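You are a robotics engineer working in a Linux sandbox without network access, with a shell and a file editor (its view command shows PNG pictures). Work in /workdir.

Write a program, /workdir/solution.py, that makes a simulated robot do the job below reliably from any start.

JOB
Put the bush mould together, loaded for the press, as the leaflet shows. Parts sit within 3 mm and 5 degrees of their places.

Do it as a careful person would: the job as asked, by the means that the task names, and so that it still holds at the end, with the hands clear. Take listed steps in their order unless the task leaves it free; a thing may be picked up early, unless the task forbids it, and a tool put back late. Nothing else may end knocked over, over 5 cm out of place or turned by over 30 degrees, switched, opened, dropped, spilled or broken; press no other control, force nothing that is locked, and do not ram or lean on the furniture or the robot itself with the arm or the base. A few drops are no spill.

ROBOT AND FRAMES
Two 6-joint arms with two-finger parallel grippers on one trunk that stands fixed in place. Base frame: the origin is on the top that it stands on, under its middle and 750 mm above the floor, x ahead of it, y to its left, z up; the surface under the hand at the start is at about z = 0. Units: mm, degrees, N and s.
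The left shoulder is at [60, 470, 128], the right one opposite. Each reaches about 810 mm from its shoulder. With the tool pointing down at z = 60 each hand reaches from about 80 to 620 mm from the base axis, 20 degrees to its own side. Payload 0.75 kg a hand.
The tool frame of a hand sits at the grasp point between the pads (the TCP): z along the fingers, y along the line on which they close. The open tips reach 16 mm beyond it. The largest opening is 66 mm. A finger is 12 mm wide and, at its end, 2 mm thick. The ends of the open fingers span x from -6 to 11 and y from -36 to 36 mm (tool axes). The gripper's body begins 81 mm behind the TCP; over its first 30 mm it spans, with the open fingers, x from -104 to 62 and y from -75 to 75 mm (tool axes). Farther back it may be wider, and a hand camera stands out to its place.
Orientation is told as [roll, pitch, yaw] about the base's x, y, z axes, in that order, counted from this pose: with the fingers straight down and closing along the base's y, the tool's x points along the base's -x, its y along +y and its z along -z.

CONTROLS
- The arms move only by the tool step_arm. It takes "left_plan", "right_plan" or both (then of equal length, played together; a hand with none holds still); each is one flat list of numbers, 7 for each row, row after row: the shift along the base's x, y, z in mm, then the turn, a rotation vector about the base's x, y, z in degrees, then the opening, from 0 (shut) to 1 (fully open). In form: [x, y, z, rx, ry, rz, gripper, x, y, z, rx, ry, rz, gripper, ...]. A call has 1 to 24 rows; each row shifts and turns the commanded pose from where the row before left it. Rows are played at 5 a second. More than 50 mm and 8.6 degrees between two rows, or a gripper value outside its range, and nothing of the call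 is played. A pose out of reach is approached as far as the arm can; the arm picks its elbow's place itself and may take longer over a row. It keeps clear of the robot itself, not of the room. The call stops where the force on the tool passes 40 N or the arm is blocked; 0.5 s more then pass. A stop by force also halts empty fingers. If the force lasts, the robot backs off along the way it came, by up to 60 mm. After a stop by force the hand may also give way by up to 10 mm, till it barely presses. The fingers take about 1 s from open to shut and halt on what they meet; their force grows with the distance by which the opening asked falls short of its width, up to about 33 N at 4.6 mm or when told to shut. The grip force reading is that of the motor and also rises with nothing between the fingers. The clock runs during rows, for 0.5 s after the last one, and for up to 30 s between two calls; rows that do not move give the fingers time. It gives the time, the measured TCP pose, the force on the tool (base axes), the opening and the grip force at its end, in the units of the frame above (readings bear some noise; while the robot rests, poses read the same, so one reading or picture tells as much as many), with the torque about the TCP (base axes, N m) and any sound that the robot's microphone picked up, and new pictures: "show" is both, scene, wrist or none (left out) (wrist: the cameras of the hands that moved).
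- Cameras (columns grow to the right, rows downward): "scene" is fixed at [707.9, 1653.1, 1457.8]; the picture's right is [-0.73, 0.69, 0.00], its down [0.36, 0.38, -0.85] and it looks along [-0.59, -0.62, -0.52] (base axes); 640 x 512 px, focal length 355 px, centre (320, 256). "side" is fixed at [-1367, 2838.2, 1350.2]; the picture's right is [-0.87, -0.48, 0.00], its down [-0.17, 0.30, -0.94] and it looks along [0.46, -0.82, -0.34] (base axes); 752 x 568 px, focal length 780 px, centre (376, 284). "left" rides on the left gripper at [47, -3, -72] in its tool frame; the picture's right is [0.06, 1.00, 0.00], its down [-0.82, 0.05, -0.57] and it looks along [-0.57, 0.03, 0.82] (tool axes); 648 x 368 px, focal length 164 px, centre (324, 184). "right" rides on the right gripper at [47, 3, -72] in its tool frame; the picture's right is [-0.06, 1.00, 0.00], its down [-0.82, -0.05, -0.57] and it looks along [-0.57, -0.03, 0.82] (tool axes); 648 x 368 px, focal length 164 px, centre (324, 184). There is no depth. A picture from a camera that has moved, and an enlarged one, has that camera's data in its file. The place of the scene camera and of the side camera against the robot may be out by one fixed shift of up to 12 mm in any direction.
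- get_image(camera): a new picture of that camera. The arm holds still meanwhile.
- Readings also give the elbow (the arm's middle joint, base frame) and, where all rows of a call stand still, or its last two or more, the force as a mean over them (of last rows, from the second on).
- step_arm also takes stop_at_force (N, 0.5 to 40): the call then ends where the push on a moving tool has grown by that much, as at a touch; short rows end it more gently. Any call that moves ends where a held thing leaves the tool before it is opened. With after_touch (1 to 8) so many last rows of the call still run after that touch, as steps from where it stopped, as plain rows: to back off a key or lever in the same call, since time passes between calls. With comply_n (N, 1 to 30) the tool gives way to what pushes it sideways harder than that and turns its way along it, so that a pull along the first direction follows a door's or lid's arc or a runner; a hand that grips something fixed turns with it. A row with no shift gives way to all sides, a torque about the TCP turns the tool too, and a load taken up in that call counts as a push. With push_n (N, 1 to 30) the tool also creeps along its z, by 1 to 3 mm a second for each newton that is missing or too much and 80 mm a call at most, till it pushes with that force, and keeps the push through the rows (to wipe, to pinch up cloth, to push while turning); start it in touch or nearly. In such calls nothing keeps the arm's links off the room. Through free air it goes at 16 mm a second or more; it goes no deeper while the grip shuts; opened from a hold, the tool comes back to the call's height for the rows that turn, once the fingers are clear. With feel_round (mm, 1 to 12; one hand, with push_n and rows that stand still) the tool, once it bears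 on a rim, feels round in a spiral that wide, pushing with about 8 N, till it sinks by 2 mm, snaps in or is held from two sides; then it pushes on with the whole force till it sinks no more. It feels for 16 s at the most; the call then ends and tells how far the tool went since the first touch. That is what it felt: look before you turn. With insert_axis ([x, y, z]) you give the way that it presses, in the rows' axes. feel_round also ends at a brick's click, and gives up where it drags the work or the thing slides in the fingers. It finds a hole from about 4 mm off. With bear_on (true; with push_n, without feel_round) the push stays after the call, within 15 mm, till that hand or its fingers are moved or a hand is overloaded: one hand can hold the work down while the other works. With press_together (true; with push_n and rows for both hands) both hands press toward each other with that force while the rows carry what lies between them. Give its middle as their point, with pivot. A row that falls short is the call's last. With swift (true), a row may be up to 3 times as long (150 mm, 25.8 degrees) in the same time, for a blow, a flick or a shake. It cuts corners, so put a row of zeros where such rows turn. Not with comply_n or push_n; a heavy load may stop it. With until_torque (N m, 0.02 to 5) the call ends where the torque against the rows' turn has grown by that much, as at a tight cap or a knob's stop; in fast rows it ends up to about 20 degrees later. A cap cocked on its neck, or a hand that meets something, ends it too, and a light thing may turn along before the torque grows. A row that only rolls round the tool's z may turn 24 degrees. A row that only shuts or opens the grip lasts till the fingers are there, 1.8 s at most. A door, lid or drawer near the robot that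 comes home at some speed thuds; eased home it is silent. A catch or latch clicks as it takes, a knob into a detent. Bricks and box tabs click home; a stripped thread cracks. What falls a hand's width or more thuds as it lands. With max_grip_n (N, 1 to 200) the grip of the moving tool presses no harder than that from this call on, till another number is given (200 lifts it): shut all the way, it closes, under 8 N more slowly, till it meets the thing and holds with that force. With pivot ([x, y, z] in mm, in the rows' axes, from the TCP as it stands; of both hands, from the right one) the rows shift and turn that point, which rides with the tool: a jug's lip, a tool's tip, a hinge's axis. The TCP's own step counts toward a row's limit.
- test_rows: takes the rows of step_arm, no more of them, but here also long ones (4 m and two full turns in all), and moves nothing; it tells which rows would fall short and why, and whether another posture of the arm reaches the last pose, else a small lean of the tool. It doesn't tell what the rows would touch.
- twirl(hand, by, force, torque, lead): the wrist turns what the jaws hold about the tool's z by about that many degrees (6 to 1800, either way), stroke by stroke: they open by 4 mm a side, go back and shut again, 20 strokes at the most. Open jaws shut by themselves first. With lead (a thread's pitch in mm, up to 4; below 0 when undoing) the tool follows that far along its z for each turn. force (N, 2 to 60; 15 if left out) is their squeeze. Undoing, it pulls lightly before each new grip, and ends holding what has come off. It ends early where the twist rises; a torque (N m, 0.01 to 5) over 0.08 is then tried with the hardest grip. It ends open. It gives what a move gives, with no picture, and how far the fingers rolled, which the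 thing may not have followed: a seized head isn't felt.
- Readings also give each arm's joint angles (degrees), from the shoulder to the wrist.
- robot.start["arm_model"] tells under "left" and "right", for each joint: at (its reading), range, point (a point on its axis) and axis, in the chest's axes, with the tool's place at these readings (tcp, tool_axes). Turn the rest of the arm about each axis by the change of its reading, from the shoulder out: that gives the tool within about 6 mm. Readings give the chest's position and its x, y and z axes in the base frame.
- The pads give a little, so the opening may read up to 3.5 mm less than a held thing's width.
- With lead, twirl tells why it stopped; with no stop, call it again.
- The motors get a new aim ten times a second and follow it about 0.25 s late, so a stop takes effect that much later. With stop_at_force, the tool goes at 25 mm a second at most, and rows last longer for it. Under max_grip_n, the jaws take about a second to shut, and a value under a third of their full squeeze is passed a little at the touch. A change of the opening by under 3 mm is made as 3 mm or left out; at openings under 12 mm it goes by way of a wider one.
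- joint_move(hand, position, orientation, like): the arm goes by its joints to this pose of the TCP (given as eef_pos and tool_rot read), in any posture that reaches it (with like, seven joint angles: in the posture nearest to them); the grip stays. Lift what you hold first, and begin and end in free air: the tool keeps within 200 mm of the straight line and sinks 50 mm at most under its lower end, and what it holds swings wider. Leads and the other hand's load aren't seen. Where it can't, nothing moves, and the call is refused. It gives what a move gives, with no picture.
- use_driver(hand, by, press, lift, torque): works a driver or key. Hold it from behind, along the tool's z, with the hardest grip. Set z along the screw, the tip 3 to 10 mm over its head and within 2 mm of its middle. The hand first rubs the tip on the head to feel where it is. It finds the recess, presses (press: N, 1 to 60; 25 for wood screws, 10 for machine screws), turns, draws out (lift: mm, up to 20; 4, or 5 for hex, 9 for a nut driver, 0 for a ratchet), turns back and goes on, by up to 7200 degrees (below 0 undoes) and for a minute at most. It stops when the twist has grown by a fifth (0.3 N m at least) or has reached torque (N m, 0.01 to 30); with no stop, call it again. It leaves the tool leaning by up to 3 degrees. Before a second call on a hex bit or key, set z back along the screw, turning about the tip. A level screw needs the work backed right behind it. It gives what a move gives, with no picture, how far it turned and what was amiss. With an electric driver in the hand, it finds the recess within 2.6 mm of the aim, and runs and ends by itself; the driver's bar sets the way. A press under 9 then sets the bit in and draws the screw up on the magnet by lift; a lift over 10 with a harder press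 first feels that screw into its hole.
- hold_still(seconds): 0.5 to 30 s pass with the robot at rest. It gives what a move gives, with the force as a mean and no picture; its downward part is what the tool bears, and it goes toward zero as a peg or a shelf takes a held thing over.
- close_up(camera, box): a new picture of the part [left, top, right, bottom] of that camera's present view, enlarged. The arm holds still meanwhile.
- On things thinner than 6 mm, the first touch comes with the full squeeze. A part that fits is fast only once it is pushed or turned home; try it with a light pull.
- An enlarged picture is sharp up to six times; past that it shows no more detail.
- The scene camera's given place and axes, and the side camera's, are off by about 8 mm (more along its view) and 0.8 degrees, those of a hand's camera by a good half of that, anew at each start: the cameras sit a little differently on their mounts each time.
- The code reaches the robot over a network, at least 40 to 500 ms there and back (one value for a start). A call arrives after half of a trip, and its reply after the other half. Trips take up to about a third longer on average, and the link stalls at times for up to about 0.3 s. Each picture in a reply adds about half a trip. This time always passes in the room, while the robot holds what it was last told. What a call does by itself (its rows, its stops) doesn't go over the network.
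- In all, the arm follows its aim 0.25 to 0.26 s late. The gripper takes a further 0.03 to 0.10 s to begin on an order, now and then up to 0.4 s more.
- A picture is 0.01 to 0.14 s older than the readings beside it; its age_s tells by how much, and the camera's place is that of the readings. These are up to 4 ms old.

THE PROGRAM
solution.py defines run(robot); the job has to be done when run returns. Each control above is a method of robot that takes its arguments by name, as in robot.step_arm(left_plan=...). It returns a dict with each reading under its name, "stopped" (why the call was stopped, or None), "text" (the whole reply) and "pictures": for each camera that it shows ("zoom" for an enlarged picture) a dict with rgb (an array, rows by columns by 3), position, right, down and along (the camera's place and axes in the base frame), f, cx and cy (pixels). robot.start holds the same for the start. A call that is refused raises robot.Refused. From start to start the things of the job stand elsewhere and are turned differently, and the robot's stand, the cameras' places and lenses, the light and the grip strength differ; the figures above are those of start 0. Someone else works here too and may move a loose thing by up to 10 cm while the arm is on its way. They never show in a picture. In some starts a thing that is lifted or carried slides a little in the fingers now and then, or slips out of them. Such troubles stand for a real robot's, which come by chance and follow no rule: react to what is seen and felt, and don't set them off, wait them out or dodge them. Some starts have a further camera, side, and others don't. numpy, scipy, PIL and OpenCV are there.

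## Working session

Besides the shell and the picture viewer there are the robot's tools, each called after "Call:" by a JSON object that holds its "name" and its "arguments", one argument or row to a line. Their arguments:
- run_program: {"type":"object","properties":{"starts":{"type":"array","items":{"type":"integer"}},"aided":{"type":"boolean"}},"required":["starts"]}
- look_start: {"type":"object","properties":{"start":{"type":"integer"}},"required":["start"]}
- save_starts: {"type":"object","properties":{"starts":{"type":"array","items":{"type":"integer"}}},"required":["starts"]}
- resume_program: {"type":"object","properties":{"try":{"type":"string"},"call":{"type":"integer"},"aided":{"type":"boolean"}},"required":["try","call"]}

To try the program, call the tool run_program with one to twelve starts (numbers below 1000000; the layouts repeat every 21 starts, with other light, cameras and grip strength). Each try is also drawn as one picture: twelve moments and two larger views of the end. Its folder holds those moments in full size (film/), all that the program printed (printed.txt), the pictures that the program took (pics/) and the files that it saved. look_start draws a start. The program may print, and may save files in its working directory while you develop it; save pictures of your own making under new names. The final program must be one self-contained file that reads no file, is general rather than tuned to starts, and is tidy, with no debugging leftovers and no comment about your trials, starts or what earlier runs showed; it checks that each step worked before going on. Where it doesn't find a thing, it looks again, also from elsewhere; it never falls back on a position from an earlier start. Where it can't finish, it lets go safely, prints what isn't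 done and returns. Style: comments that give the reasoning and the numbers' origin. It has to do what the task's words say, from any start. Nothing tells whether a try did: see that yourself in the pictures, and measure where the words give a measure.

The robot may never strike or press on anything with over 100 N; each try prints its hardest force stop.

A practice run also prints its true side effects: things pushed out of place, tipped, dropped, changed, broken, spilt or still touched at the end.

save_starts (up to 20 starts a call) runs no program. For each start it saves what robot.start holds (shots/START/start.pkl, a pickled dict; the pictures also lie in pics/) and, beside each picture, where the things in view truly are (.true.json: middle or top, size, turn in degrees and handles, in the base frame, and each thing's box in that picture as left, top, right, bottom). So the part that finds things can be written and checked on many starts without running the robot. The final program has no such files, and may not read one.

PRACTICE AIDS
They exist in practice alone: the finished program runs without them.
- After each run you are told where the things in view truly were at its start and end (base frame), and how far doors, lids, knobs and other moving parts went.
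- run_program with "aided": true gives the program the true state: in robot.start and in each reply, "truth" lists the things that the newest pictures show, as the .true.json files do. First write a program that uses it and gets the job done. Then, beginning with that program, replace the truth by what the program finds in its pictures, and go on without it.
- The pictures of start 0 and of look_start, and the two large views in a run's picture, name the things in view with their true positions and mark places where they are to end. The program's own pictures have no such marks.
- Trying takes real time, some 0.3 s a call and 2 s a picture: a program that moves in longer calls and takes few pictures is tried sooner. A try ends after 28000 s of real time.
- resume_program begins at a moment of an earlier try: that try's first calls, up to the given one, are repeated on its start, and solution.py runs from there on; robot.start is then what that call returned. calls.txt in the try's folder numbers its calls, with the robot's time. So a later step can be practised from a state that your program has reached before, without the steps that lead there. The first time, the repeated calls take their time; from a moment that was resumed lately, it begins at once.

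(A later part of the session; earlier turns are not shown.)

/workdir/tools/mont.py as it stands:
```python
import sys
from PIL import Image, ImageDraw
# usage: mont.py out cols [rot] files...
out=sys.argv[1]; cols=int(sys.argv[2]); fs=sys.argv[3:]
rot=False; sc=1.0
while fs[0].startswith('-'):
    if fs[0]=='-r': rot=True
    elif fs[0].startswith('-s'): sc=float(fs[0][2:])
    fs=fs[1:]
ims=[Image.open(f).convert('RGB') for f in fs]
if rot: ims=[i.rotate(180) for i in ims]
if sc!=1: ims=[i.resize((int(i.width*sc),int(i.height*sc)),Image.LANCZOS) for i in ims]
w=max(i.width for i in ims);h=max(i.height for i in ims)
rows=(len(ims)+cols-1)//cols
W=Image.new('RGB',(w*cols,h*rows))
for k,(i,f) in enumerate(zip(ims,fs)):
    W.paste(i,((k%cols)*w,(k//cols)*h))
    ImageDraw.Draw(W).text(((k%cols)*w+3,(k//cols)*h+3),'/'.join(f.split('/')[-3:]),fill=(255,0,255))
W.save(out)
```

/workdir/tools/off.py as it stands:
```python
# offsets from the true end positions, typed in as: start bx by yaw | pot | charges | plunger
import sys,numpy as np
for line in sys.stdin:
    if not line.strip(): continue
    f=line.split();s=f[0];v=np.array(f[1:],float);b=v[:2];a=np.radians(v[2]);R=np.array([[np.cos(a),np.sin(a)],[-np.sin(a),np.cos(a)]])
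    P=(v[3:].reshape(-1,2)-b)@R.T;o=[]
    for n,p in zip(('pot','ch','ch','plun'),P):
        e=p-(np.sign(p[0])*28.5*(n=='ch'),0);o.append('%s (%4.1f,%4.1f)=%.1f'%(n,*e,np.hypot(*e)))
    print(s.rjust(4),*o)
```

View /tmp/v.png

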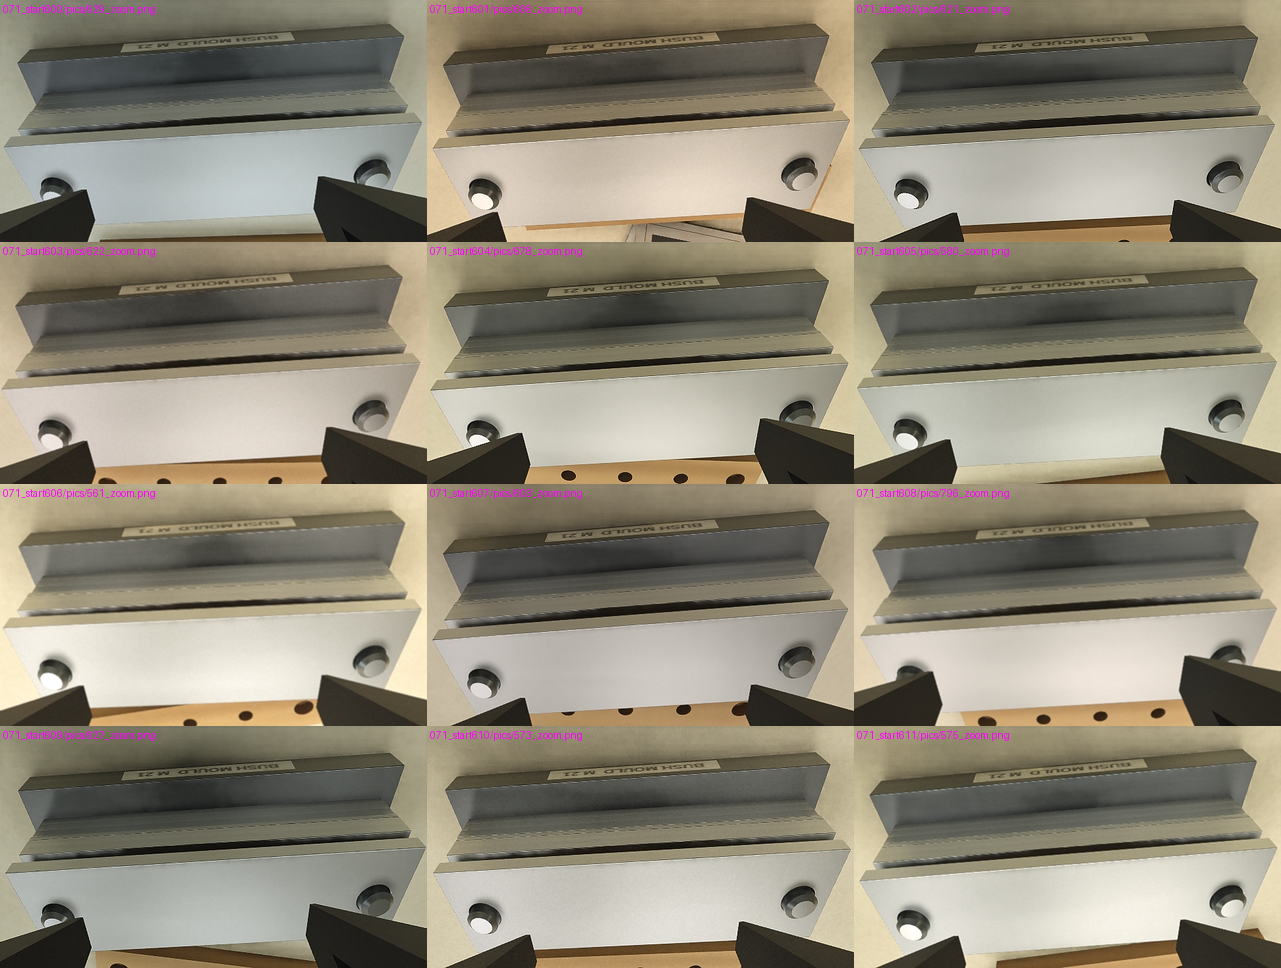

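Call:
{"name": "run_program", "arguments": {
  "starts": [612,613,614,615,616,617,618,619,620,621,622,623]
}}

```text
start 612: the program ran to its end; ended at 1268 s after 690 calls; force stops 0; side effects: none; picture: runs/072_start612/film.png
truly, at the start (base frame, mm): mould base middle [307.0, -39.0, 12.0], turned -80.0 degrees; guide pin middle [415.0, 74.0, 50.0], turned -90.0 degrees; guide pin middle [415.0, -134.0, 50.0], turned -90.0 degrees; core pin middle [278.0, 242.0, 20.0], turned -14.0 degrees; inner tube middle [395.0, 128.0, 12.0], turned 54.0 degrees; outer shell middle [324.0, 161.0, 12.0], turned 5.0 degrees; core pin middle [280.0, 150.0, 20.0], turned -66.0 degrees; inner tube middle [389.0, 200.0, 12.0], turned 102.0 degrees; outer shell middle [141.0, 4.0, 12.0], turned -147.0 degrees; core pin middle [80.0, -8.0, 20.0], turned -7.0 degrees; inner tube middle [470.0, 18.0, 12.0], turned 174.0 degrees; outer shell middle [193.0, 147.0, 12.0], turned 12.0 degrees; cavity plate middle [130.0, -224.0, 12.0], turned -175.0 degrees; pot plate middle [338.0, -404.0, 10.0], turned 88.0 degrees; rubber charge middle [347.0, 288.0, 6.0], turned 108.0 degrees; rubber charge middle [185.0, 77.0, 6.0], turned 50.0 degrees
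truly, at the end (base frame, mm): mould base middle [307.0, -39.0, 12.0], turned -80.0 degrees; guide pin middle [291.0, 45.0, 51.0], turned -97.0 degrees; guide pin middle [323.0, -124.0, 51.0], turned -88.0 degrees; core pin middle [315.0, -85.0, 27.0], turned -77.0 degrees; inner tube middle [307.0, -39.0, 36.0], turned 21.0 degrees; outer shell middle [299.0, 6.0, 36.0], turned -30.0 degrees; core pin middle [307.0, -39.0, 27.0], turned 3.0 degrees; inner tube middle [316.0, -86.0, 36.0], turned 52.0 degrees; outer shell middle [315.0, -86.0, 36.0], turned -124.0 degrees; core pin middle [298.0, 7.0, 27.0], turned -43.0 degrees; inner tube middle [299.0, 7.0, 36.0], turned -97.0 degrees; outer shell middle [307.0, -40.0, 36.0], turned 121.0 degrees; cavity plate middle [307.0, -39.0, 36.0], turned -80.0 degrees; pot plate middle [307.0, -39.0, 58.0], turned 101.0 degrees; rubber charge middle [301.0, -11.0, 58.0], turned 101.0 degrees; rubber charge middle [311.0, -67.0, 58.0], turned 101.0 degrees
Trying again: the left arm was stopped: stopped in row 8 (left hand): the held thing left the tool; the commanded pose is now the measured one.
Trying again: the fingers stand 0.0 mm apart, so they don't hold the guide pin.
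Trying again: the left arm was stopped: stopped in row 5 (left hand): the held thing left the tool; the commanded pose is now the measured one.
Trying again: the fingers stand 0.0 mm apart, so they don't hold the core pin.
Trying again: the inner tube isn't where it was.
The mould is together and loaded.

start 613: the program ran to its end; ended at 1148 s after 532 calls; force stops 0; side effects: none; picture: runs/072_start613/film.png
truly, at the start (base frame, mm): mould base middle [242.0, 5.0, 12.0], turned -84.0 degrees; guide pin middle [406.0, 111.0, 50.0], turned -92.0 degrees; guide pin middle [397.0, -97.0, 50.0], turned -92.0 degrees; core pin middle [237.0, 155.0, 20.0], turned -12.0 degrees; inner tube middle [162.0, 257.0, 12.0], turned -78.0 degrees; outer shell middle [11.0, 126.0, 12.0], turned -148.0 degrees; core pin middle [311.0, 209.0, 20.0], turned 98.0 degrees; inner tube middle [81.0, 18.0, 12.0], turned -87.0 degrees; outer shell middle [346.0, 357.0, 12.0], turned 122.0 degrees; core pin middle [154.0, -14.0, 20.0], turned 13.0 degrees; inner tube middle [265.0, 228.0, 12.0], turned -139.0 degrees; outer shell middle [374.0, 188.0, 12.0], turned 175.0 degrees; cavity plate middle [74.0, -236.0, 12.0], turned -44.0 degrees; pot plate middle [253.0, -283.0, 10.0], turned -90.0 degrees; rubber charge middle [101.0, 145.0, 6.0], turned -116.0 degrees; rubber charge middle [461.0, 262.0, 6.0], turned 96.0 degrees
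truly, at the end (base frame, mm): mould base middle [242.0, 5.0, 12.0], turned -84.0 degrees; guide pin middle [233.0, 91.0, 51.0], turned -119.0 degrees; guide pin middle [251.0, -80.0, 51.0], turned -72.0 degrees; core pin middle [238.0, 52.0, 27.0], turned -34.0 degrees; inner tube middle [242.0, 6.0, 36.0], turned -88.0 degrees; outer shell middle [237.0, 52.0, 36.0], turned -170.0 degrees; core pin middle [247.0, -42.0, 27.0], turned 60.0 degrees; outer shell middle [242.0, 5.0, 36.0], turned 66.0 degrees; core pin middle [242.0, 5.0, 27.0], turned 4.0 degrees; inner tube middle [247.0, -41.0, 36.0], turned -174.0 degrees; outer shell middle [247.0, -42.0, 36.0], turned 132.0 degrees; cavity plate middle [243.0, 6.0, 36.0], turned -84.0 degrees; pot plate middle [242.0, 5.0, 58.0], turned -84.0 degrees; rubber charge middle [246.0, -23.0, 58.0], turned -84.0 degrees; rubber charge middle [239.0, 33.0, 58.0], turned -84.0 degrees; plunger plate middle [242.0, 5.0, 75.0], turned 96.0 degrees
The mould is together and loaded.

start 614: the program ran to its end; ended at 1346 s after 731 calls; force stops 0; side effects: none; picture: runs/072_start614/film.png
truly, at the start (base frame, mm): mould base middle [253.0, 15.0, 12.0], turned -80.0 degrees; guide pin middle [401.0, 129.0, 50.0], turned -98.0 degrees; guide pin middle [374.0, -78.0, 50.0], turned -98.0 degrees; core pin middle [138.0, 38.0, 20.0], turned -85.0 degrees; inner tube middle [247.0, 179.0, 12.0], turned -112.0 degrees; outer shell middle [92.0, 253.0, 12.0], turned -21.0 degrees; core pin middle [316.0, 209.0, 20.0], turned 167.0 degrees; inner tube middle [294.0, 354.0, 12.0], turned 122.0 degrees; outer shell middle [402.0, 247.0, 12.0], turned -98.0 degrees; core pin middle [513.0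, -276.0, 20.0], turned -139.0 degrees; inner tube middle [272.0, 223.0, 12.0], turned -98.0 degrees; outer shell middle [259.0, 285.0, 12.0], turned 79.0 degrees; cavity plate middle [98.0, -190.0, 12.0], turned -107.0 degrees; pot plate middle [239.0, -270.0, 10.0], turned -70.0 degrees; rubber charge middle [37.0, 320.0, 6.0], turned 173.0 degrees; rubber charge middle [90.0, 163.0, 6.0], turned 103.0 degrees
truly, at the end (base frame, mm): mould base middle [253.0, 15.0, 12.0], turned -80.0 degrees; guide pin middle [239.0, 99.0, 51.0], turned -102.0 degrees; guide pin middle [267.0, -70.0, 51.0], turned -81.0 degrees; core pin middle [253.0, 15.0, 27.0], turned -91.0 degrees; inner tube middle [245.0, 62.0, 36.0], turned -128.0 degrees; outer shell middle [261.0, -31.0, 36.0], turned -26.0 degrees; core pin middle [261.0, -31.0, 27.0], turned 109.0 degrees; inner tube middle [253.0, 16.0, 36.0], turned 71.0 degrees; outer shell middle [246.0, 61.0, 36.0], turned -156.0 degrees; core pin middle [245.0, 62.0, 27.0], turned -85.0 degrees; inner tube middle [261.0, -31.0, 36.0], turned -133.0 degrees; outer shell middle [254.0, 15.0, 36.0], turned 58.0 degrees; cavity plate middle [253.0, 15.0, 36.0], turned -80.0 degrees; pot plate middle [253.0, 14.0, 58.0], turned 100.0 degrees; rubber charge middle [248.0, 42.0, 58.0], turned 100.0 degrees; rubber charge middle [258.0, -15.0, 58.0], turned 100.0 degrees
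Trying again: the outer shell isn't where it was.
Trying again: the right arm was stopped: stopped in row 9 (right hand): the held thing left the tool; the commanded pose is now the measured one.
Trying again: the fingers stand 0.0 mm apart, so they don't hold the pot plate.
Trying again: the right arm was stopped: stopped in row 18 (right hand): the held thing left the tool; the commanded pose is now the measured one.
Trying again: the fingers stand 0.0 mm apart, so they don't hold the pot plate.
Trying again: something holds the left hand back.
The mould is together and loaded.

start 615: the program ran to its end; ended at 1031 s after 584 calls; force stops 0; side effects: none; picture: runs/072_start615/film.png
truly, at the start (base frame, mm): mould base middle [301.0, -14.0, 12.0], turned -95.0 degrees; guide pin middle [441.0, 96.0, 50.0], turned -84.0 degrees; guide pin middle [461.0, -111.0, 50.0], turned -84.0 degrees; core pin middle [337.0, -165.0, 20.0], turned 148.0 degrees; inner tube middle [169.0, -20.0, 12.0], turned -11.0 degrees; outer shell middle [569.0, 230.0, 12.0], turned 18.0 degrees; core pin middle [224.0, 179.0, 20.0], turned 43.0 degrees; inner tube middle [349.0, 215.0, 12.0], turned 17.0 degrees; outer shell middle [425.0, 199.0, 12.0], turned 121.0 degrees; core pin middle [167.0, -60.0, 20.0], turned 121.0 degrees; inner tube middle [351.0, 287.0, 12.0], turned 37.0 degrees; outer shell middle [86.0, 148.0, 12.0], turned 71.0 degrees; cavity plate middle [172.0, -240.0, 12.0], turned 149.0 degrees; pot plate middle [331.0, -304.0, 10.0], turned -94.0 degrees; rubber charge middle [109.0, 30.0, 6.0], turned 118.0 degrees; rubber charge middle [294.0, 180.0, 6.0], turned -103.0 degrees
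truly, at the end (base frame, mm): mould base middle [301.0, -14.0, 12.0], turned -95.0 degrees; guide pin middle [307.0, 71.0, 51.0], turned -108.0 degrees; guide pin middle [294.0, -100.0, 51.0], turned -64.0 degrees; core pin middle [305.0, 33.0, 27.0], turned -171.0 degrees; outer shell middle [304.0, 33.0, 36.0], turned -48.0 degrees; core pin middle [297.0, -61.0, 27.0], turned -7.0 degrees; inner tube middle [304.0, 33.0, 36.0], turned -49.0 degrees; outer shell middle [301.0, -15.0, 36.0], turned 88.0 degrees; inner tube middle [301.0, -14.0, 36.0], turned 5.0 degrees; outer shell middle [297.0, -62.0, 36.0], turned 71.0 degrees; cavity plate middle [301.0, -14.0, 36.0], turned 86.0 degrees; pot plate middle [300.0, -15.0, 58.0], turned -94.0 degrees; rubber charge middle [303.0, 14.0, 58.0], turned 85.0 degrees; rubber charge middle [297.0, -43.0, 58.0], turned -95.0 degrees; plunger plate middle [300.0, -15.0, 75.0], turned -94.0 degrees; set button middle [235.0, 357.0, 6.0], turned -40.0 degrees
The mould is together and loaded.

start 616: the program ran to its end; ended at 1822 s after 951 calls; force stops 0; side effects: none; picture: runs/072_start616/film.png
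truly, at the start (base frame, mm): mould base middle [300.0, 21.0, 12.0], turned -92.0 degrees; guide pin middle [401.0, 90.0, 50.0], turned -86.0 degrees; guide pin middle [415.0, -118.0, 50.0], turned -86.0 degrees; core pin middle [470.0, -78.0, 20.0], turned 100.0 degrees; inner tube middle [336.0, 172.0, 12.0], turned 128.0 degrees; outer shell middle [154.0, -38.0, 12.0], turned -180.0 degrees; core pin middle [581.0, -304.0, 20.0], turned 165.0 degrees; inner tube middle [426.0, 140.0, 12.0], turned 152.0 degrees; outer shell middle [193.0, 55.0, 12.0], turned -102.0 degrees; core pin middle [247.0, -125.0, 20.0], turned 105.0 degrees; inner tube middle [189.0, 144.0, 12.0], turned 111.0 degrees; outer shell middle [303.0, 244.0, 12.0], turned 76.0 degrees; cavity plate middle [65.0, -144.0, 12.0], turned -20.0 degrees; pot plate middle [310.0, -289.0, 10.0], turned -82.0 degrees; rubber charge middle [192.0, 217.0, 6.0], turned -174.0 degrees; rubber charge middle [419.0, 310.0, 6.0], turned -150.0 degrees
truly, at the end (base frame, mm): mould base middle [300.0, 21.0, 12.0], turned -92.0 degrees; guide pin middle [297.0, -65.0, 51.0], turned -98.0 degrees; guide pin middle [433.0, -117.0, 53.0], turned -96.0 degrees; core pin middle [470.0, -78.0, 20.0], turned 100.0 degrees; inner tube middle [336.0, 172.0, 12.0], turned 128.0 degrees; outer shell middle [154.0, -38.0, 12.0], turned -180.0 degrees; core pin middle [581.0, -304.0, 20.0], turned 165.0 degrees; inner tube middle [426.0, 140.0, 12.0], turned 152.0 degrees; outer shell middle [193.0, 55.0, 12.0], turned -102.0 degrees; core pin middle [247.0, -125.0, 20.0], turned 105.0 degrees; inner tube middle [189.0, 144.0, 12.0], turned 111.0 degrees; outer shell middle [303.0, 244.0, 12.0], turned 76.0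 degrees; cavity plate middle [65.0, -144.0, 12.0], turned -20.0 degrees; pot plate middle [310.0, -289.0, 10.0], turned -82.0 degrees; rubber charge middle [192.0, 217.0, 6.0], turned -174.0 degrees; rubber charge middle [419.0, 310.0, 6.0], turned -150.0 degrees
Trying again: the right arm was stopped: stopped in row 9 (right hand): the held thing left the tool; the commanded pose is now the measured one.
Trying again: the fingers stand 0.0 mm apart, so they don't hold the guide pin.
Trying again: neither arm can bring the guide pin to its place.
Trying again: neither arm can bring the guide pin to its place.
Trying again: neither arm can bring the guide pin to its place.
Trying again: no guide pin is in sight.
Trying again: no guide pin is in sight.
Trying again: neither arm can bring the guide pin to its place.
Trying again: neither arm can bring the guide pin to its place.
Trying again: neither arm can bring the guide pin to its place.
Trying again: neither arm can bring the guide pin to its place.
Trying again: neither arm can bring the guide pin to its place.
Trying again: neither arm can bring the guide pin to its place.
Trying again: neither arm can bring the guide pin to its place.
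Trying again: neither arm can bring the guide pin to its place.
Stopping, as neither arm can bring the guide pin to its place. Not in the mould: guide pin, core pin, core pin, core pin, inner tube, inner tube, inner tube, cavity plate, outer shell, outer shell, outer shell, pot plate, rubber charge, rubber charge, plunger plate.

start 617: the program ran to its end; ended at 1088 s after 562 calls; force stops 0; side effects: none; picture: runs/072_start617/film.png
truly, at the start (base frame, mm): mould base middle [297.0, -31.0, 12.0], turned -90.0 degrees; guide pin middle [451.0, 74.0, 50.0], turned -96.0 degrees; guide pin middle [429.0, -133.0, 50.0], turned -96.0 degrees; core pin middle [377.0, -129.0, 20.0], turned 142.0 degrees; inner tube middle [221.0, 106.0, 12.0], turned -82.0 degrees; outer shell middle [444.0, 147.0, 12.0], turned -70.0 degrees; core pin middle [192.0, -21.0, 20.0], turned -118.0 degrees; inner tube middle [105.0, 168.0, 12.0], turned 46.0 degrees; outer shell middle [372.0, 177.0, 12.0], turned 4.0 degrees; core pin middle [112.0, -41.0, 20.0], turned 146.0 degrees; inner tube middle [191.0, 286.0, 12.0], turned -14.0 degrees; outer shell middle [125.0, 340.0, 12.0], turned -68.0 degrees; cavity plate middle [119.0, -243.0, 12.0], turned -11.0 degrees; pot plate middle [294.0, -304.0, 10.0], turned -91.0 degrees; rubber charge middle [542.0, 269.0, 6.0], turned 98.0 degrees; rubber charge middle [146.0, 37.0, 6.0], turned -64.0 degrees
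truly, at the end (base frame, mm): mould base middle [297.0, -31.0, 12.0], turned -90.0 degrees; guide pin middle [296.0, 55.0, 51.0], turned -101.0 degrees; guide pin middle [298.0, -117.0, 51.0], turned -78.0 degrees; core pin middle [297.0, -30.0, 27.0], turned 157.0 degrees; inner tube middle [297.0, -30.0, 36.0], turned -81.0 degrees; outer shell middle [297.0, -78.0, 36.0], turned -118.0 degrees; core pin middle [297.0, -77.0, 27.0], turned 79.0 degrees; outer shell middle [297.0, -31.0, 36.0], turned 76.0 degrees; inner tube middle [297.0, 17.0, 36.0], turned -45.0 degrees; outer shell middle [296.0, 16.0, 36.0], turned -44.0 degrees; cavity plate middle [297.0, -31.0, 36.0], turned 90.0 degrees; pot plate middle [297.0, -30.0, 58.0], turned -90.0 degrees; rubber charge middle [298.0, -2.0, 58.0], turned 91.0 degrees; rubber charge middle [297.0, -59.0, 58.0], turned -90.0 degrees; plunger plate middle [298.0, -30.0, 75.0], turned -90.0 degrees; set button middle [235.0, 357.0, 6.0], turned -40.0 degrees
Trying again: the outer shell isn't where it was.
The mould is together and loaded.

start 618: the program ran to its end; ended at 976 s after 573 calls; force stops 0; side effects: none; picture: runs/072_start618/film.png
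truly, at the start (base frame, mm): mould base middle [230.0, -73.0, 12.0], turned -82.0 degrees; guide pin middle [348.0, 32.0, 50.0], turned -87.0 degrees; guide pin middle [360.0, -176.0, 50.0], turned -87.0 degrees; core pin middle [315.0, 244.0, 20.0], turned 143.0 degrees; inner tube middle [413.0, -79.0, 12.0], turned -169.0 degrees; outer shell middle [135.0, 40.0, 12.0], turned 82.0 degrees; core pin middle [222.0, -264.0, 20.0], turned 49.0 degrees; inner tube middle [159.0, 214.0, 12.0], turned -102.0 degrees; outer shell middle [409.0, 263.0, 12.0], turned 7.0 degrees; core pin middle [208.0, -217.0, 20.0], turned 130.0 degrees; inner tube middle [86.0, -6.0, 12.0], turned -37.0 degrees; outer shell middle [216.0, 185.0, 12.0], turned -112.0 degrees; cavity plate middle [69.0, -206.0, 12.0], turned -76.0 degrees; pot plate middle [287.0, -335.0, 10.0], turned -90.0 degrees; rubber charge middle [346.0, 113.0, 6.0], turned -36.0 degrees; rubber charge middle [400.0, 192.0, 6.0], turned -70.0 degrees
truly, at the end (base frame, mm): mould base middle [230.0, -73.0, 12.0], turned -82.0 degrees; guide pin middle [219.0, 11.0, 51.0], turned -94.0 degrees; guide pin middle [241.0, -159.0, 51.0], turned -78.0 degrees; core pin middle [236.0, -120.0, 27.0], turned 78.0 degrees; inner tube middle [236.0, -120.0, 36.0], turned 124.0 degrees; outer shell middle [236.0, -120.0, 36.0], turned 52.0 degrees; core pin middle [230.0, -73.0, 27.0], turned 73.0 degrees; inner tube middle [230.0, -73.0, 36.0], turned 162.0 degrees; outer shell middle [224.0, -27.0, 36.0], turned -48.0 degrees; core pin middle [224.0, -27.0, 27.0], turned 153.0 degrees; outer shell middle [230.0, -73.0, 36.0], turned -129.0 degrees; cavity plate middle [230.0, -74.0, 36.0], turned -82.0 degrees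; pot plate middle [230.0, -74.0, 58.0], turned -82.0 degrees; rubber charge middle [234.0, -103.0, 58.0], turned -82.0 degrees; rubber charge middle [226.0, -45.0, 58.0], turned -82.0 degrees; plunger plate middle [230.0, -75.0, 75.0], turned -82.0 degrees
Trying again: the inner tube isn't where it was.
The mould is together and loaded.

start 619: the program ran to its end; ended at 1124 s after 594 calls; force stops 0; side effects: none; picture: runs/072_start619/film.png
truly, at the start (base frame, mm): mould base middle [253.0, 23.0, 12.0], turned -102.0 degrees; guide pin middle [412.0, 86.0, 50.0], turned -92.0 degrees; guide pin middle [406.0, -121.0, 50.0], turned -92.0 degrees; core pin middle [463.0, 272.0, 20.0], turned -66.0 degrees; inner tube middle [380.0, 196.0, 12.0], turned -156.0 degrees; outer shell middle [94.0, 101.0, 12.0], turned -31.0 degrees; core pin middle [397.0, -179.0, 20.0], turned -55.0 degrees; inner tube middle [303.0, 399.0, 12.0], turned -144.0 degrees; outer shell middle [120.0, 31.0, 12.0], turned 11.0 degrees; core pin middle [62.0, -37.0, 20.0], turned -179.0 degrees; inner tube middle [207.0, 345.0, 12.0], turned 160.0 degrees; outer shell middle [307.0, 219.0, 12.0], turned 22.0 degrees; cavity plate middle [199.0, -228.0, 12.0], turned -99.0 degrees; pot plate middle [39.0, -187.0, 10.0], turned 115.0 degrees; rubber charge middle [60.0, 186.0, 6.0], turned 157.0 degrees; rubber charge middle [228.0, 195.0, 6.0], turned -70.0 degrees
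truly, at the end (base frame, mm): mould base middle [253.0, 23.0, 12.0], turned -102.0 degrees; guide pin middle [271.0, 107.0, 51.0], turned -92.0 degrees; guide pin middle [235.0, -61.0, 51.0], turned -83.0 degrees; core pin middle [253.0, 23.0, 27.0], turned -46.0 degrees; inner tube middle [263.0, 69.0, 36.0], turned -41.0 degrees; outer shell middle [262.0, 69.0, 36.0], turned -46.0 degrees; core pin middle [243.0, -23.0, 27.0], turned -23.0 degrees; inner tube middle [253.0, 23.0, 36.0], turned 158.0 degrees; outer shell middle [243.0, -23.0, 36.0], turned 18.0 degrees; core pin middle [263.0, 69.0, 27.0], turned 157.0 degrees; inner tube middle [244.0, -23.0, 36.0], turned 103.0 degrees; outer shell middle [253.0, 23.0, 36.0], turned -3.0 degrees; cavity plate middle [253.0, 23.0, 36.0], turned -102.0 degrees; pot plate middle [253.0, 23.0, 58.0], turned 78.0 degrees; rubber charge middle [247.0, -5.0, 58.0], turned 78.0 degrees; rubber charge middle [259.0, 51.0, 58.0], turned -101.0 degrees
Trying again: the left arm was stopped: stopped in row 7 (left hand): the held thing left the tool; the commanded pose is now the measured one.
Trying again: the fingers stand 0.0 mm apart, so they don't hold the outer shell.
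The mould is together and loaded.

start 620: the program ran to its end; ended at 1006 s after 541 calls; force stops 0; side effects: none; picture: runs/072_start620/film.png
truly, at the start (base frame, mm): mould base middle [230.0, 26.0, 12.0], turned -97.0 degrees; guide pin middle [379.0, 126.0, 50.0], turned -86.0 degrees; guide pin middle [395.0, -82.0, 50.0], turned -86.0 degrees; core pin middle [155.0, 216.0, 20.0], turned 63.0 degrees; inner tube middle [143.0, 113.0, 12.0], turned -164.0 degrees; outer shell middle [273.0, 317.0, 12.0], turned 161.0 degrees; core pin middle [311.0, 13.0, 20.0], turned 118.0 degrees; inner tube middle [207.0, 182.0, 12.0], turned 165.0 degrees; outer shell middle [422.0, 383.0, 12.0], turned 50.0 degrees; core pin middle [541.0, -277.0, 20.0], turned 75.0 degrees; inner tube middle [401.0, 228.0, 12.0], turned 86.0 degrees; outer shell middle [323.0, 218.0, 12.0], turned 54.0 degrees; cavity plate middle [172.0, -283.0, 12.0], turned 162.0 degrees; pot plate middle [119.0, -48.0, 10.0], turned -90.0 degrees; rubber charge middle [28.0, 139.0, 6.0], turned 118.0 degrees; rubber charge middle [3.0, 218.0, 6.0], turned -112.0 degrees
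truly, at the end (base frame, mm): mould base middle [230.0, 26.0, 12.0], turned -97.0 degrees; guide pin middle [239.0, 111.0, 51.0], turned -110.0 degrees; guide pin middle [220.0, -60.0, 51.0], turned -67.0 degrees; core pin middle [224.0, -21.0, 27.0], turned 27.0 degrees; outer shell middle [230.0, 26.0, 36.0], turned 128.0 degrees; inner tube middle [230.0, 26.0, 36.0], turned 156.0 degrees; outer shell middle [235.0, 73.0, 36.0], turned -29.0 degrees; inner tube middle [225.0, -20.0, 36.0], turned 19.0 degrees; outer shell middle [224.0, -21.0, 36.0], turned 4.0 degrees; cavity plate middle [229.0, 26.0, 36.0], turned -96.0 degrees; pot plate middle [229.0, 26.0, 58.0], turned -96.0 degrees; rubber charge middle [233.0, 54.0, 58.0], turned 83.0 degrees; rubber charge middle [227.0, -2.0, 58.0], turned -97.0 degrees; plunger plate middle [229.0, 25.0, 75.0], turned -97.0 degrees; set button middle [251.0, 407.0, 6.0], turned -80.0 degrees; set button middle [185.0, 407.0, 6.0], turned -40.0 degrees
The mould is together and loaded.

start 621: the program ran to its end; ended at 1078 s after 593 calls; force stops 0; side effects: none; picture: runs/072_start621/film.png
truly, at the start (base frame, mm): mould base middle [290.0, 20.0, 12.0], turned -90.0 degrees; guide pin middle [449.0, 129.0, 50.0], turned -91.0 degrees; guide pin middle [444.0, -79.0, 50.0], turned -91.0 degrees; core pin middle [504.0, -219.0, 20.0], turned 152.0 degrees; inner tube middle [148.0, 129.0, 12.0], turned 174.0 degrees; outer shell middle [169.0, 24.0, 12.0], turned 49.0 degrees; core pin middle [50.0, 182.0, 20.0], turned 77.0 degrees; inner tube middle [379.0, 30.0, 12.0], turned 86.0 degrees; outer shell middle [350.0, 194.0, 12.0], turned -15.0 degrees; core pin middle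 [68.0, -158.0, 20.0], turned -89.0 degrees; inner tube middle [208.0, 223.0, 12.0], turned -130.0 degrees; outer shell middle [247.0, 330.0, 12.0], turned 73.0 degrees; cavity plate middle [236.0, -230.0, 12.0], turned 93.0 degrees; pot plate middle [325.0, -263.0, 10.0], turned -84.0 degrees; rubber charge middle [360.0, 276.0, 6.0], turned 172.0 degrees; rubber charge middle [511.0, 328.0, 6.0], turned 150.0 degrees
truly, at the end (base frame, mm): mould base middle [290.0, 20.0, 12.0], turned -90.0 degrees; guide pin middle [290.0, -66.0, 51.0], turned -101.0 degrees; guide pin middle [290.0, 106.0, 51.0], turned -56.0 degrees; inner tube middle [290.0, 20.0, 36.0], turned -171.0 degrees; outer shell middle [290.0, -27.0, 36.0], turned 61.0 degrees; inner tube middle [290.0, 67.0, 36.0], turned 56.0 degrees; outer shell middle [290.0, 20.0, 36.0], turned -87.0 degrees; inner tube middle [290.0, -27.0, 36.0], turned -162.0 degrees; outer shell middle [290.0, 67.0, 36.0], turned 15.0 degrees; cavity plate middle [290.0, 21.0, 36.0], turned 90.0 degrees; pot plate middle [290.0, 20.0, 58.0], turned 90.0 degrees; rubber charge middle [291.0, -9.0, 58.0], turned 89.0 degrees; rubber charge middle [290.0, 48.0, 58.0], turned 90.0 degrees; plunger plate middle [291.0, 21.0, 75.0], turned 90.0 degrees; set button middle [235.0, 407.0, 6.0], turned -40.0 degrees; set button middle [301.0, 407.0, 6.0], turned -80.0 degrees
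Trying again: the cavity plate isn't where it was.
The outer shell came to rest 15 mm above its place; aiming again.
The mould is together and loaded.

start 622: the program ran to its end; ended at 1048 s after 563 calls; force stops 0; side effects: none; picture: runs/072_start622/film.png
truly, at the start (base frame, mm): mould base middle [250.0, 16.0, 12.0], turned -93.0 degrees; guide pin middle [365.0, 124.0, 50.0], turned -90.0 degrees; guide pin middle [365.0, -84.0, 50.0], turned -90.0 degrees; core pin middle [289.0, -127.0, 20.0], turned -14.0 degrees; inner tube middle [80.0, 5.0, 12.0], turned -97.0 degrees; outer shell middle [95.0, -57.0, 12.0], turned -35.0 degrees; core pin middle [169.0, 16.0, 20.0], turned 134.0 degrees; inner tube middle [369.0, 176.0, 12.0], turned -98.0 degrees; outer shell middle [110.0, 321.0, 12.0], turned 152.0 degrees; core pin middle [419.0, 27.0, 20.0], turned 174.0 degrees; inner tube middle [303.0, 334.0, 12.0], turned -56.0 degrees; outer shell middle [378.0, 352.0, 12.0], turned 26.0 degrees; cavity plate middle [65.0, -241.0, 12.0], turned 155.0 degrees; pot plate middle [260.0, -276.0, 10.0], turned -80.0 degrees; rubber charge middle [289.0, 277.0, 6.0], turned -36.0 degrees; rubber charge middle [85.0, 189.0, 6.0], turned -44.0 degrees
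truly, at the end (base frame, mm): mould base middle [250.0, 16.0, 12.0], turned -93.0 degrees; guide pin middle [254.0, 102.0, 51.0], turned -107.0 degrees; guide pin middle [245.0, -70.0, 51.0], turned -89.0 degrees; core pin middle [252.0, 63.0, 27.0], turned 8.0 degrees; outer shell middle [250.0, 16.0, 36.0], turned -25.0 degrees; core pin middle [250.0, 16.0, 27.0], turned 146.0 degrees; inner tube middle [250.0, 16.0, 36.0], turned -75.0 degrees; outer shell middle [253.0, 63.0, 36.0], turned 74.0 degrees; core pin middle [248.0, -31.0, 27.0], turned 125.0 degrees; inner tube middle [248.0, -31.0, 36.0], turned -117.0 degrees; outer shell middle [247.0, -32.0, 36.0], turned -52.0 degrees; cavity plate middle [250.0, 16.0, 36.0], turned 87.0 degrees; pot plate middle [250.0, 16.0, 58.0], turned -93.0 degrees; rubber charge middle [248.0, -12.0, 58.0], turned -93.0 degrees; rubber charge middle [251.0, 45.0, 58.0], turned -93.0 degrees; plunger plate middle [249.0, 16.0, 75.0], turned -93.0 degrees
Trying again: the inner tube isn't where it was.
The mould is together and loaded.

start 623: the program ran to its end; ended at 956 s after 551 calls; force stops 0; side effects: none; picture: runs/072_start623/film.png
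truly, at the start (base frame, mm): mould base middle [240.0, 20.0, 12.0], turned -90.0 degrees; guide pin middle [365.0, 124.0, 50.0], turned -90.0 degrees; guide pin middle [365.0, -84.0, 50.0], turned -90.0 degrees; core pin middle [107.0, -9.0, 20.0], turned 73.0 degrees; inner tube middle [421.0, 38.0, 12.0], turned -56.0 degrees; outer shell middle [209.0, 335.0, 12.0], turned 154.0 degrees; core pin middle [312.0, 95.0, 20.0], turned -136.0 degrees; inner tube middle [424.0, 137.0, 12.0], turned 84.0 degrees; outer shell middle [404.0, 342.0, 12.0], turned -168.0 degrees; core pin middle [100.0, -122.0, 20.0], turned -149.0 degrees; inner tube middle [148.0, 148.0, 12.0], turned -162.0 degrees; outer shell middle [205.0, 255.0, 12.0], turned 159.0 degrees; cavity plate middle [193.0, -230.0, 12.0], turned -88.0 degrees; pot plate middle [296.0, -226.0, 10.0], turned -83.0 degrees; rubber charge middle [97.0, 295.0, 6.0], turned -156.0 degrees; rubber charge middle [283.0, 252.0, 6.0], turned 24.0 degrees
truly, at the end (base frame, mm): mould base middle [240.0, 20.0, 12.0], turned -90.0 degrees; guide pin middle [240.0, 105.0, 51.0], turned -91.0 degrees; guide pin middle [240.0, -67.0, 51.0], turned -87.0 degrees; inner tube middle [240.0, 67.0, 36.0], turned 17.0 degrees; outer shell middle [239.0, -28.0, 36.0], turned 105.0 degrees; core pin middle [240.0, 20.0, 27.0], turned -149.0 degrees; inner tube middle [240.0, 20.0, 36.0], turned 173.0 degrees; outer shell middle [240.0, 67.0, 36.0], turned 133.0 degrees; inner tube middle [240.0, -27.0, 36.0], turned 173.0 degrees; outer shell middle [240.0, 19.0, 36.0], turned 151.0 degrees; cavity plate middle [240.0, 19.0, 36.0], turned -90.0 degrees; pot plate middle [240.0, 19.0, 58.0], turned -90.0 degrees;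 rubber charge middle [240.0, 47.0, 58.0], turned 91.0 degrees; rubber charge middle [239.0, -10.0, 58.0], turned -90.0 degrees; plunger plate middle [239.0, 18.0, 75.0], turned -90.0 degrees; set button middle [251.0, 407.0, 6.0], turned -80.0 degrees
Trying again: the rubber charge isn't where it was.
The mould is together and loaded.
```

```bash
cd /workdir; cmp solution.py dev/final_071.py && echo same; awk '{printf "%s%s ", $1, ($4=="close_up"?"c":($4=="step_arm"?"s":$4))} END{print ""}' runs/071_start609/calls.txt | cut -c380-1300 | fold -w 200; ls runs/071_start609/pics | sed -n 60,110p | tr '\n' ' '
```

```text
same
s 90s 91s 92s 93s 94s 95s 96s 97s 98c 99s 100s 101c 102s 103s 104s 105s 106s 107s 108s 109s 110c 111s 112s 113s 114s 115s 116s 117s 118s 119s 120s 121s 122s 123s 124s 125s 126c 127s 128s 129c 130s 131
s 132s 133s 134s 135s 136s 137s 138c 139s 140s 141s 142s 143s 144s 145s 146s 147s 148s 149s 150s 151s 152s 153s 154s 155c 156s 157c 158s 159s 160s 161s 162s 163s 164s 165c 166s 167s 168s 169s 170s 171
s 172s 173s 174s 175s 176s 177c 178s 179c 180s 181s 182s 183s 184s 185s 186s 187c 188c 189s 190c 191c 192s 193c 194c 195s 196c 197c 198s 199c 200c 201s 202s 203c 204c 205s 206c 207c 208s 209c 210c 211
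s 212c 213c 214s 215c 216c 217s 218s 219c 220s 221s 222s 223s 224s 225s 226s 227c 228s 229s 230s 231s 232s 233s 234s 235s 236s 237s 238s 239s 240c 241s 242s 243c 244s 245s 246s 247s 248s 249s 250s 251
s 252c 253s 254s 255s 256s 257s 258s 259s 260s 261s 262s 263s 264s 265s 266s 267s 268s 269s 270s 271s 272s 273s 274s 275s
066_zoom.png 068_zoom.json 068_zoom.png 069_zoom.json 069_zoom.png 072_zoom.json 072_zoom.png 073_zoom.json 073_zoom.png 077_zoom.json 077_zoom.png 078_zoom.json 078_zoom.png 080_zoom.json 080_zoom.png 081_zoom.json 081_zoom.png 083_zoom.json 083_zoom.png 085_zoom.json 085_zoom.png 087_zoom.json 087_zoom.png 088_zoom.json 088_zoom.png 090_zoom.json 090_zoom.png 091_zoom.json 091_zoom.png 095_zoom.json 095_zoom.png 107_zoom.json 107_zoom.png 121_zoom.json 121_zoom.png 125_zoom.json 125_zoom.png 135_zoom.json 135_zoom.png 153_zoom.json 153_zoom.png 157_zoom.json 157_zoom.png 167_zoom.json 167_zoom.png 186_zoom.json 186_zoom.png 188_zoom.json 188_zoom.png 197_zoom.json 197_zoom.png 
```

```bash
cd /workdir; python3 tools/off.py <<'E'
612 307 -39 -80 307 -39 301 -11 311 -67
613 242 5 -84 242 5 246 -23 239 33 242 5
614 253 15 -80 253 14 248 42 258 -15
615 301 -14 -95 300 -15 303 14 297 -43 300 -15
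617 297 -31 -90 297 -30 298 -2 297 -59 298 -30
618 230 -73 -82 230 -74 234 -103 226 -45 230 -75
619 253 23 -102 253 23 247 -5 259 51
620 230 26 -97 229 26 233 54 227 -2 229 25
621 290 20 -90 290 20 291 -9 290 48 291 21
622 250 16 -93 250 16 248 -12 251 45 249 16
623 240 20 -90 240 19 240 47 239 -10 239 18
E
python3 tools/mont.py /tmp/v.png 4 -s0.5 $(for s in 612 613 614 615 617 618 619 620 621 622 623; do ls runs/072_start$s/pics/*.png | tail -1; done)
```

```text
 612 pot ( 0.0, 0.0)=0.0 ch (-0.1,-1.0)=1.1 ch (-0.2,-0.9)=1.0
 613 pot ( 0.0, 0.0)=0.0 ch (-0.2, 1.1)=1.1 ch ( 0.3,-0.1)=0.3 plun ( 0.0, 0.0)=0.0
 614 pot ( 1.0,-0.2)=1.0 ch ( 1.0,-0.2)=1.1 ch ( 1.9,-0.3)=1.9
 615 pot ( 1.1,-0.9)=1.4 ch ( 0.4,-0.4)=0.6 ch ( 0.7,-1.5)=1.6 plun ( 1.1,-0.9)=1.4
 617 pot (-1.0, 0.0)=1.0 ch (-0.5, 1.0)=1.1 ch (-0.5,-0.0)=0.5 plun (-1.0, 1.0)=1.4
 618 pot ( 1.0,-0.1)=1.0 ch ( 1.8,-0.2)=1.8 ch ( 0.2,-0.1)=0.2 plun ( 2.0,-0.3)=2.0
 619 pot ( 0.0, 0.0)=0.0 ch ( 0.1,-0.0)=0.1 ch (-0.1, 0.0)=0.1
 620 pot ( 0.1,-1.0)=1.0 ch ( 0.3,-0.4)=0.6 ch (-0.3, 0.4)=0.6 plun ( 1.1,-0.9)=1.4
 621 pot ( 0.0, 0.0)=0.0 ch ( 0.5, 1.0)=1.1 ch ( 0.5, 0.0)=0.5 plun (-1.0, 1.0)=1.4
 622 pot ( 0.0, 0.0)=0.0 ch (-0.4,-0.5)=0.7 ch (-0.5,-0.5)=0.7 plun ( 0.1,-1.0)=1.0
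 623 pot ( 1.0,-0.0)=1.0 ch ( 1.5, 0.0)=1.5 ch ( 1.5,-1.0)=1.8 plun ( 2.0,-1.0)=2.2
```

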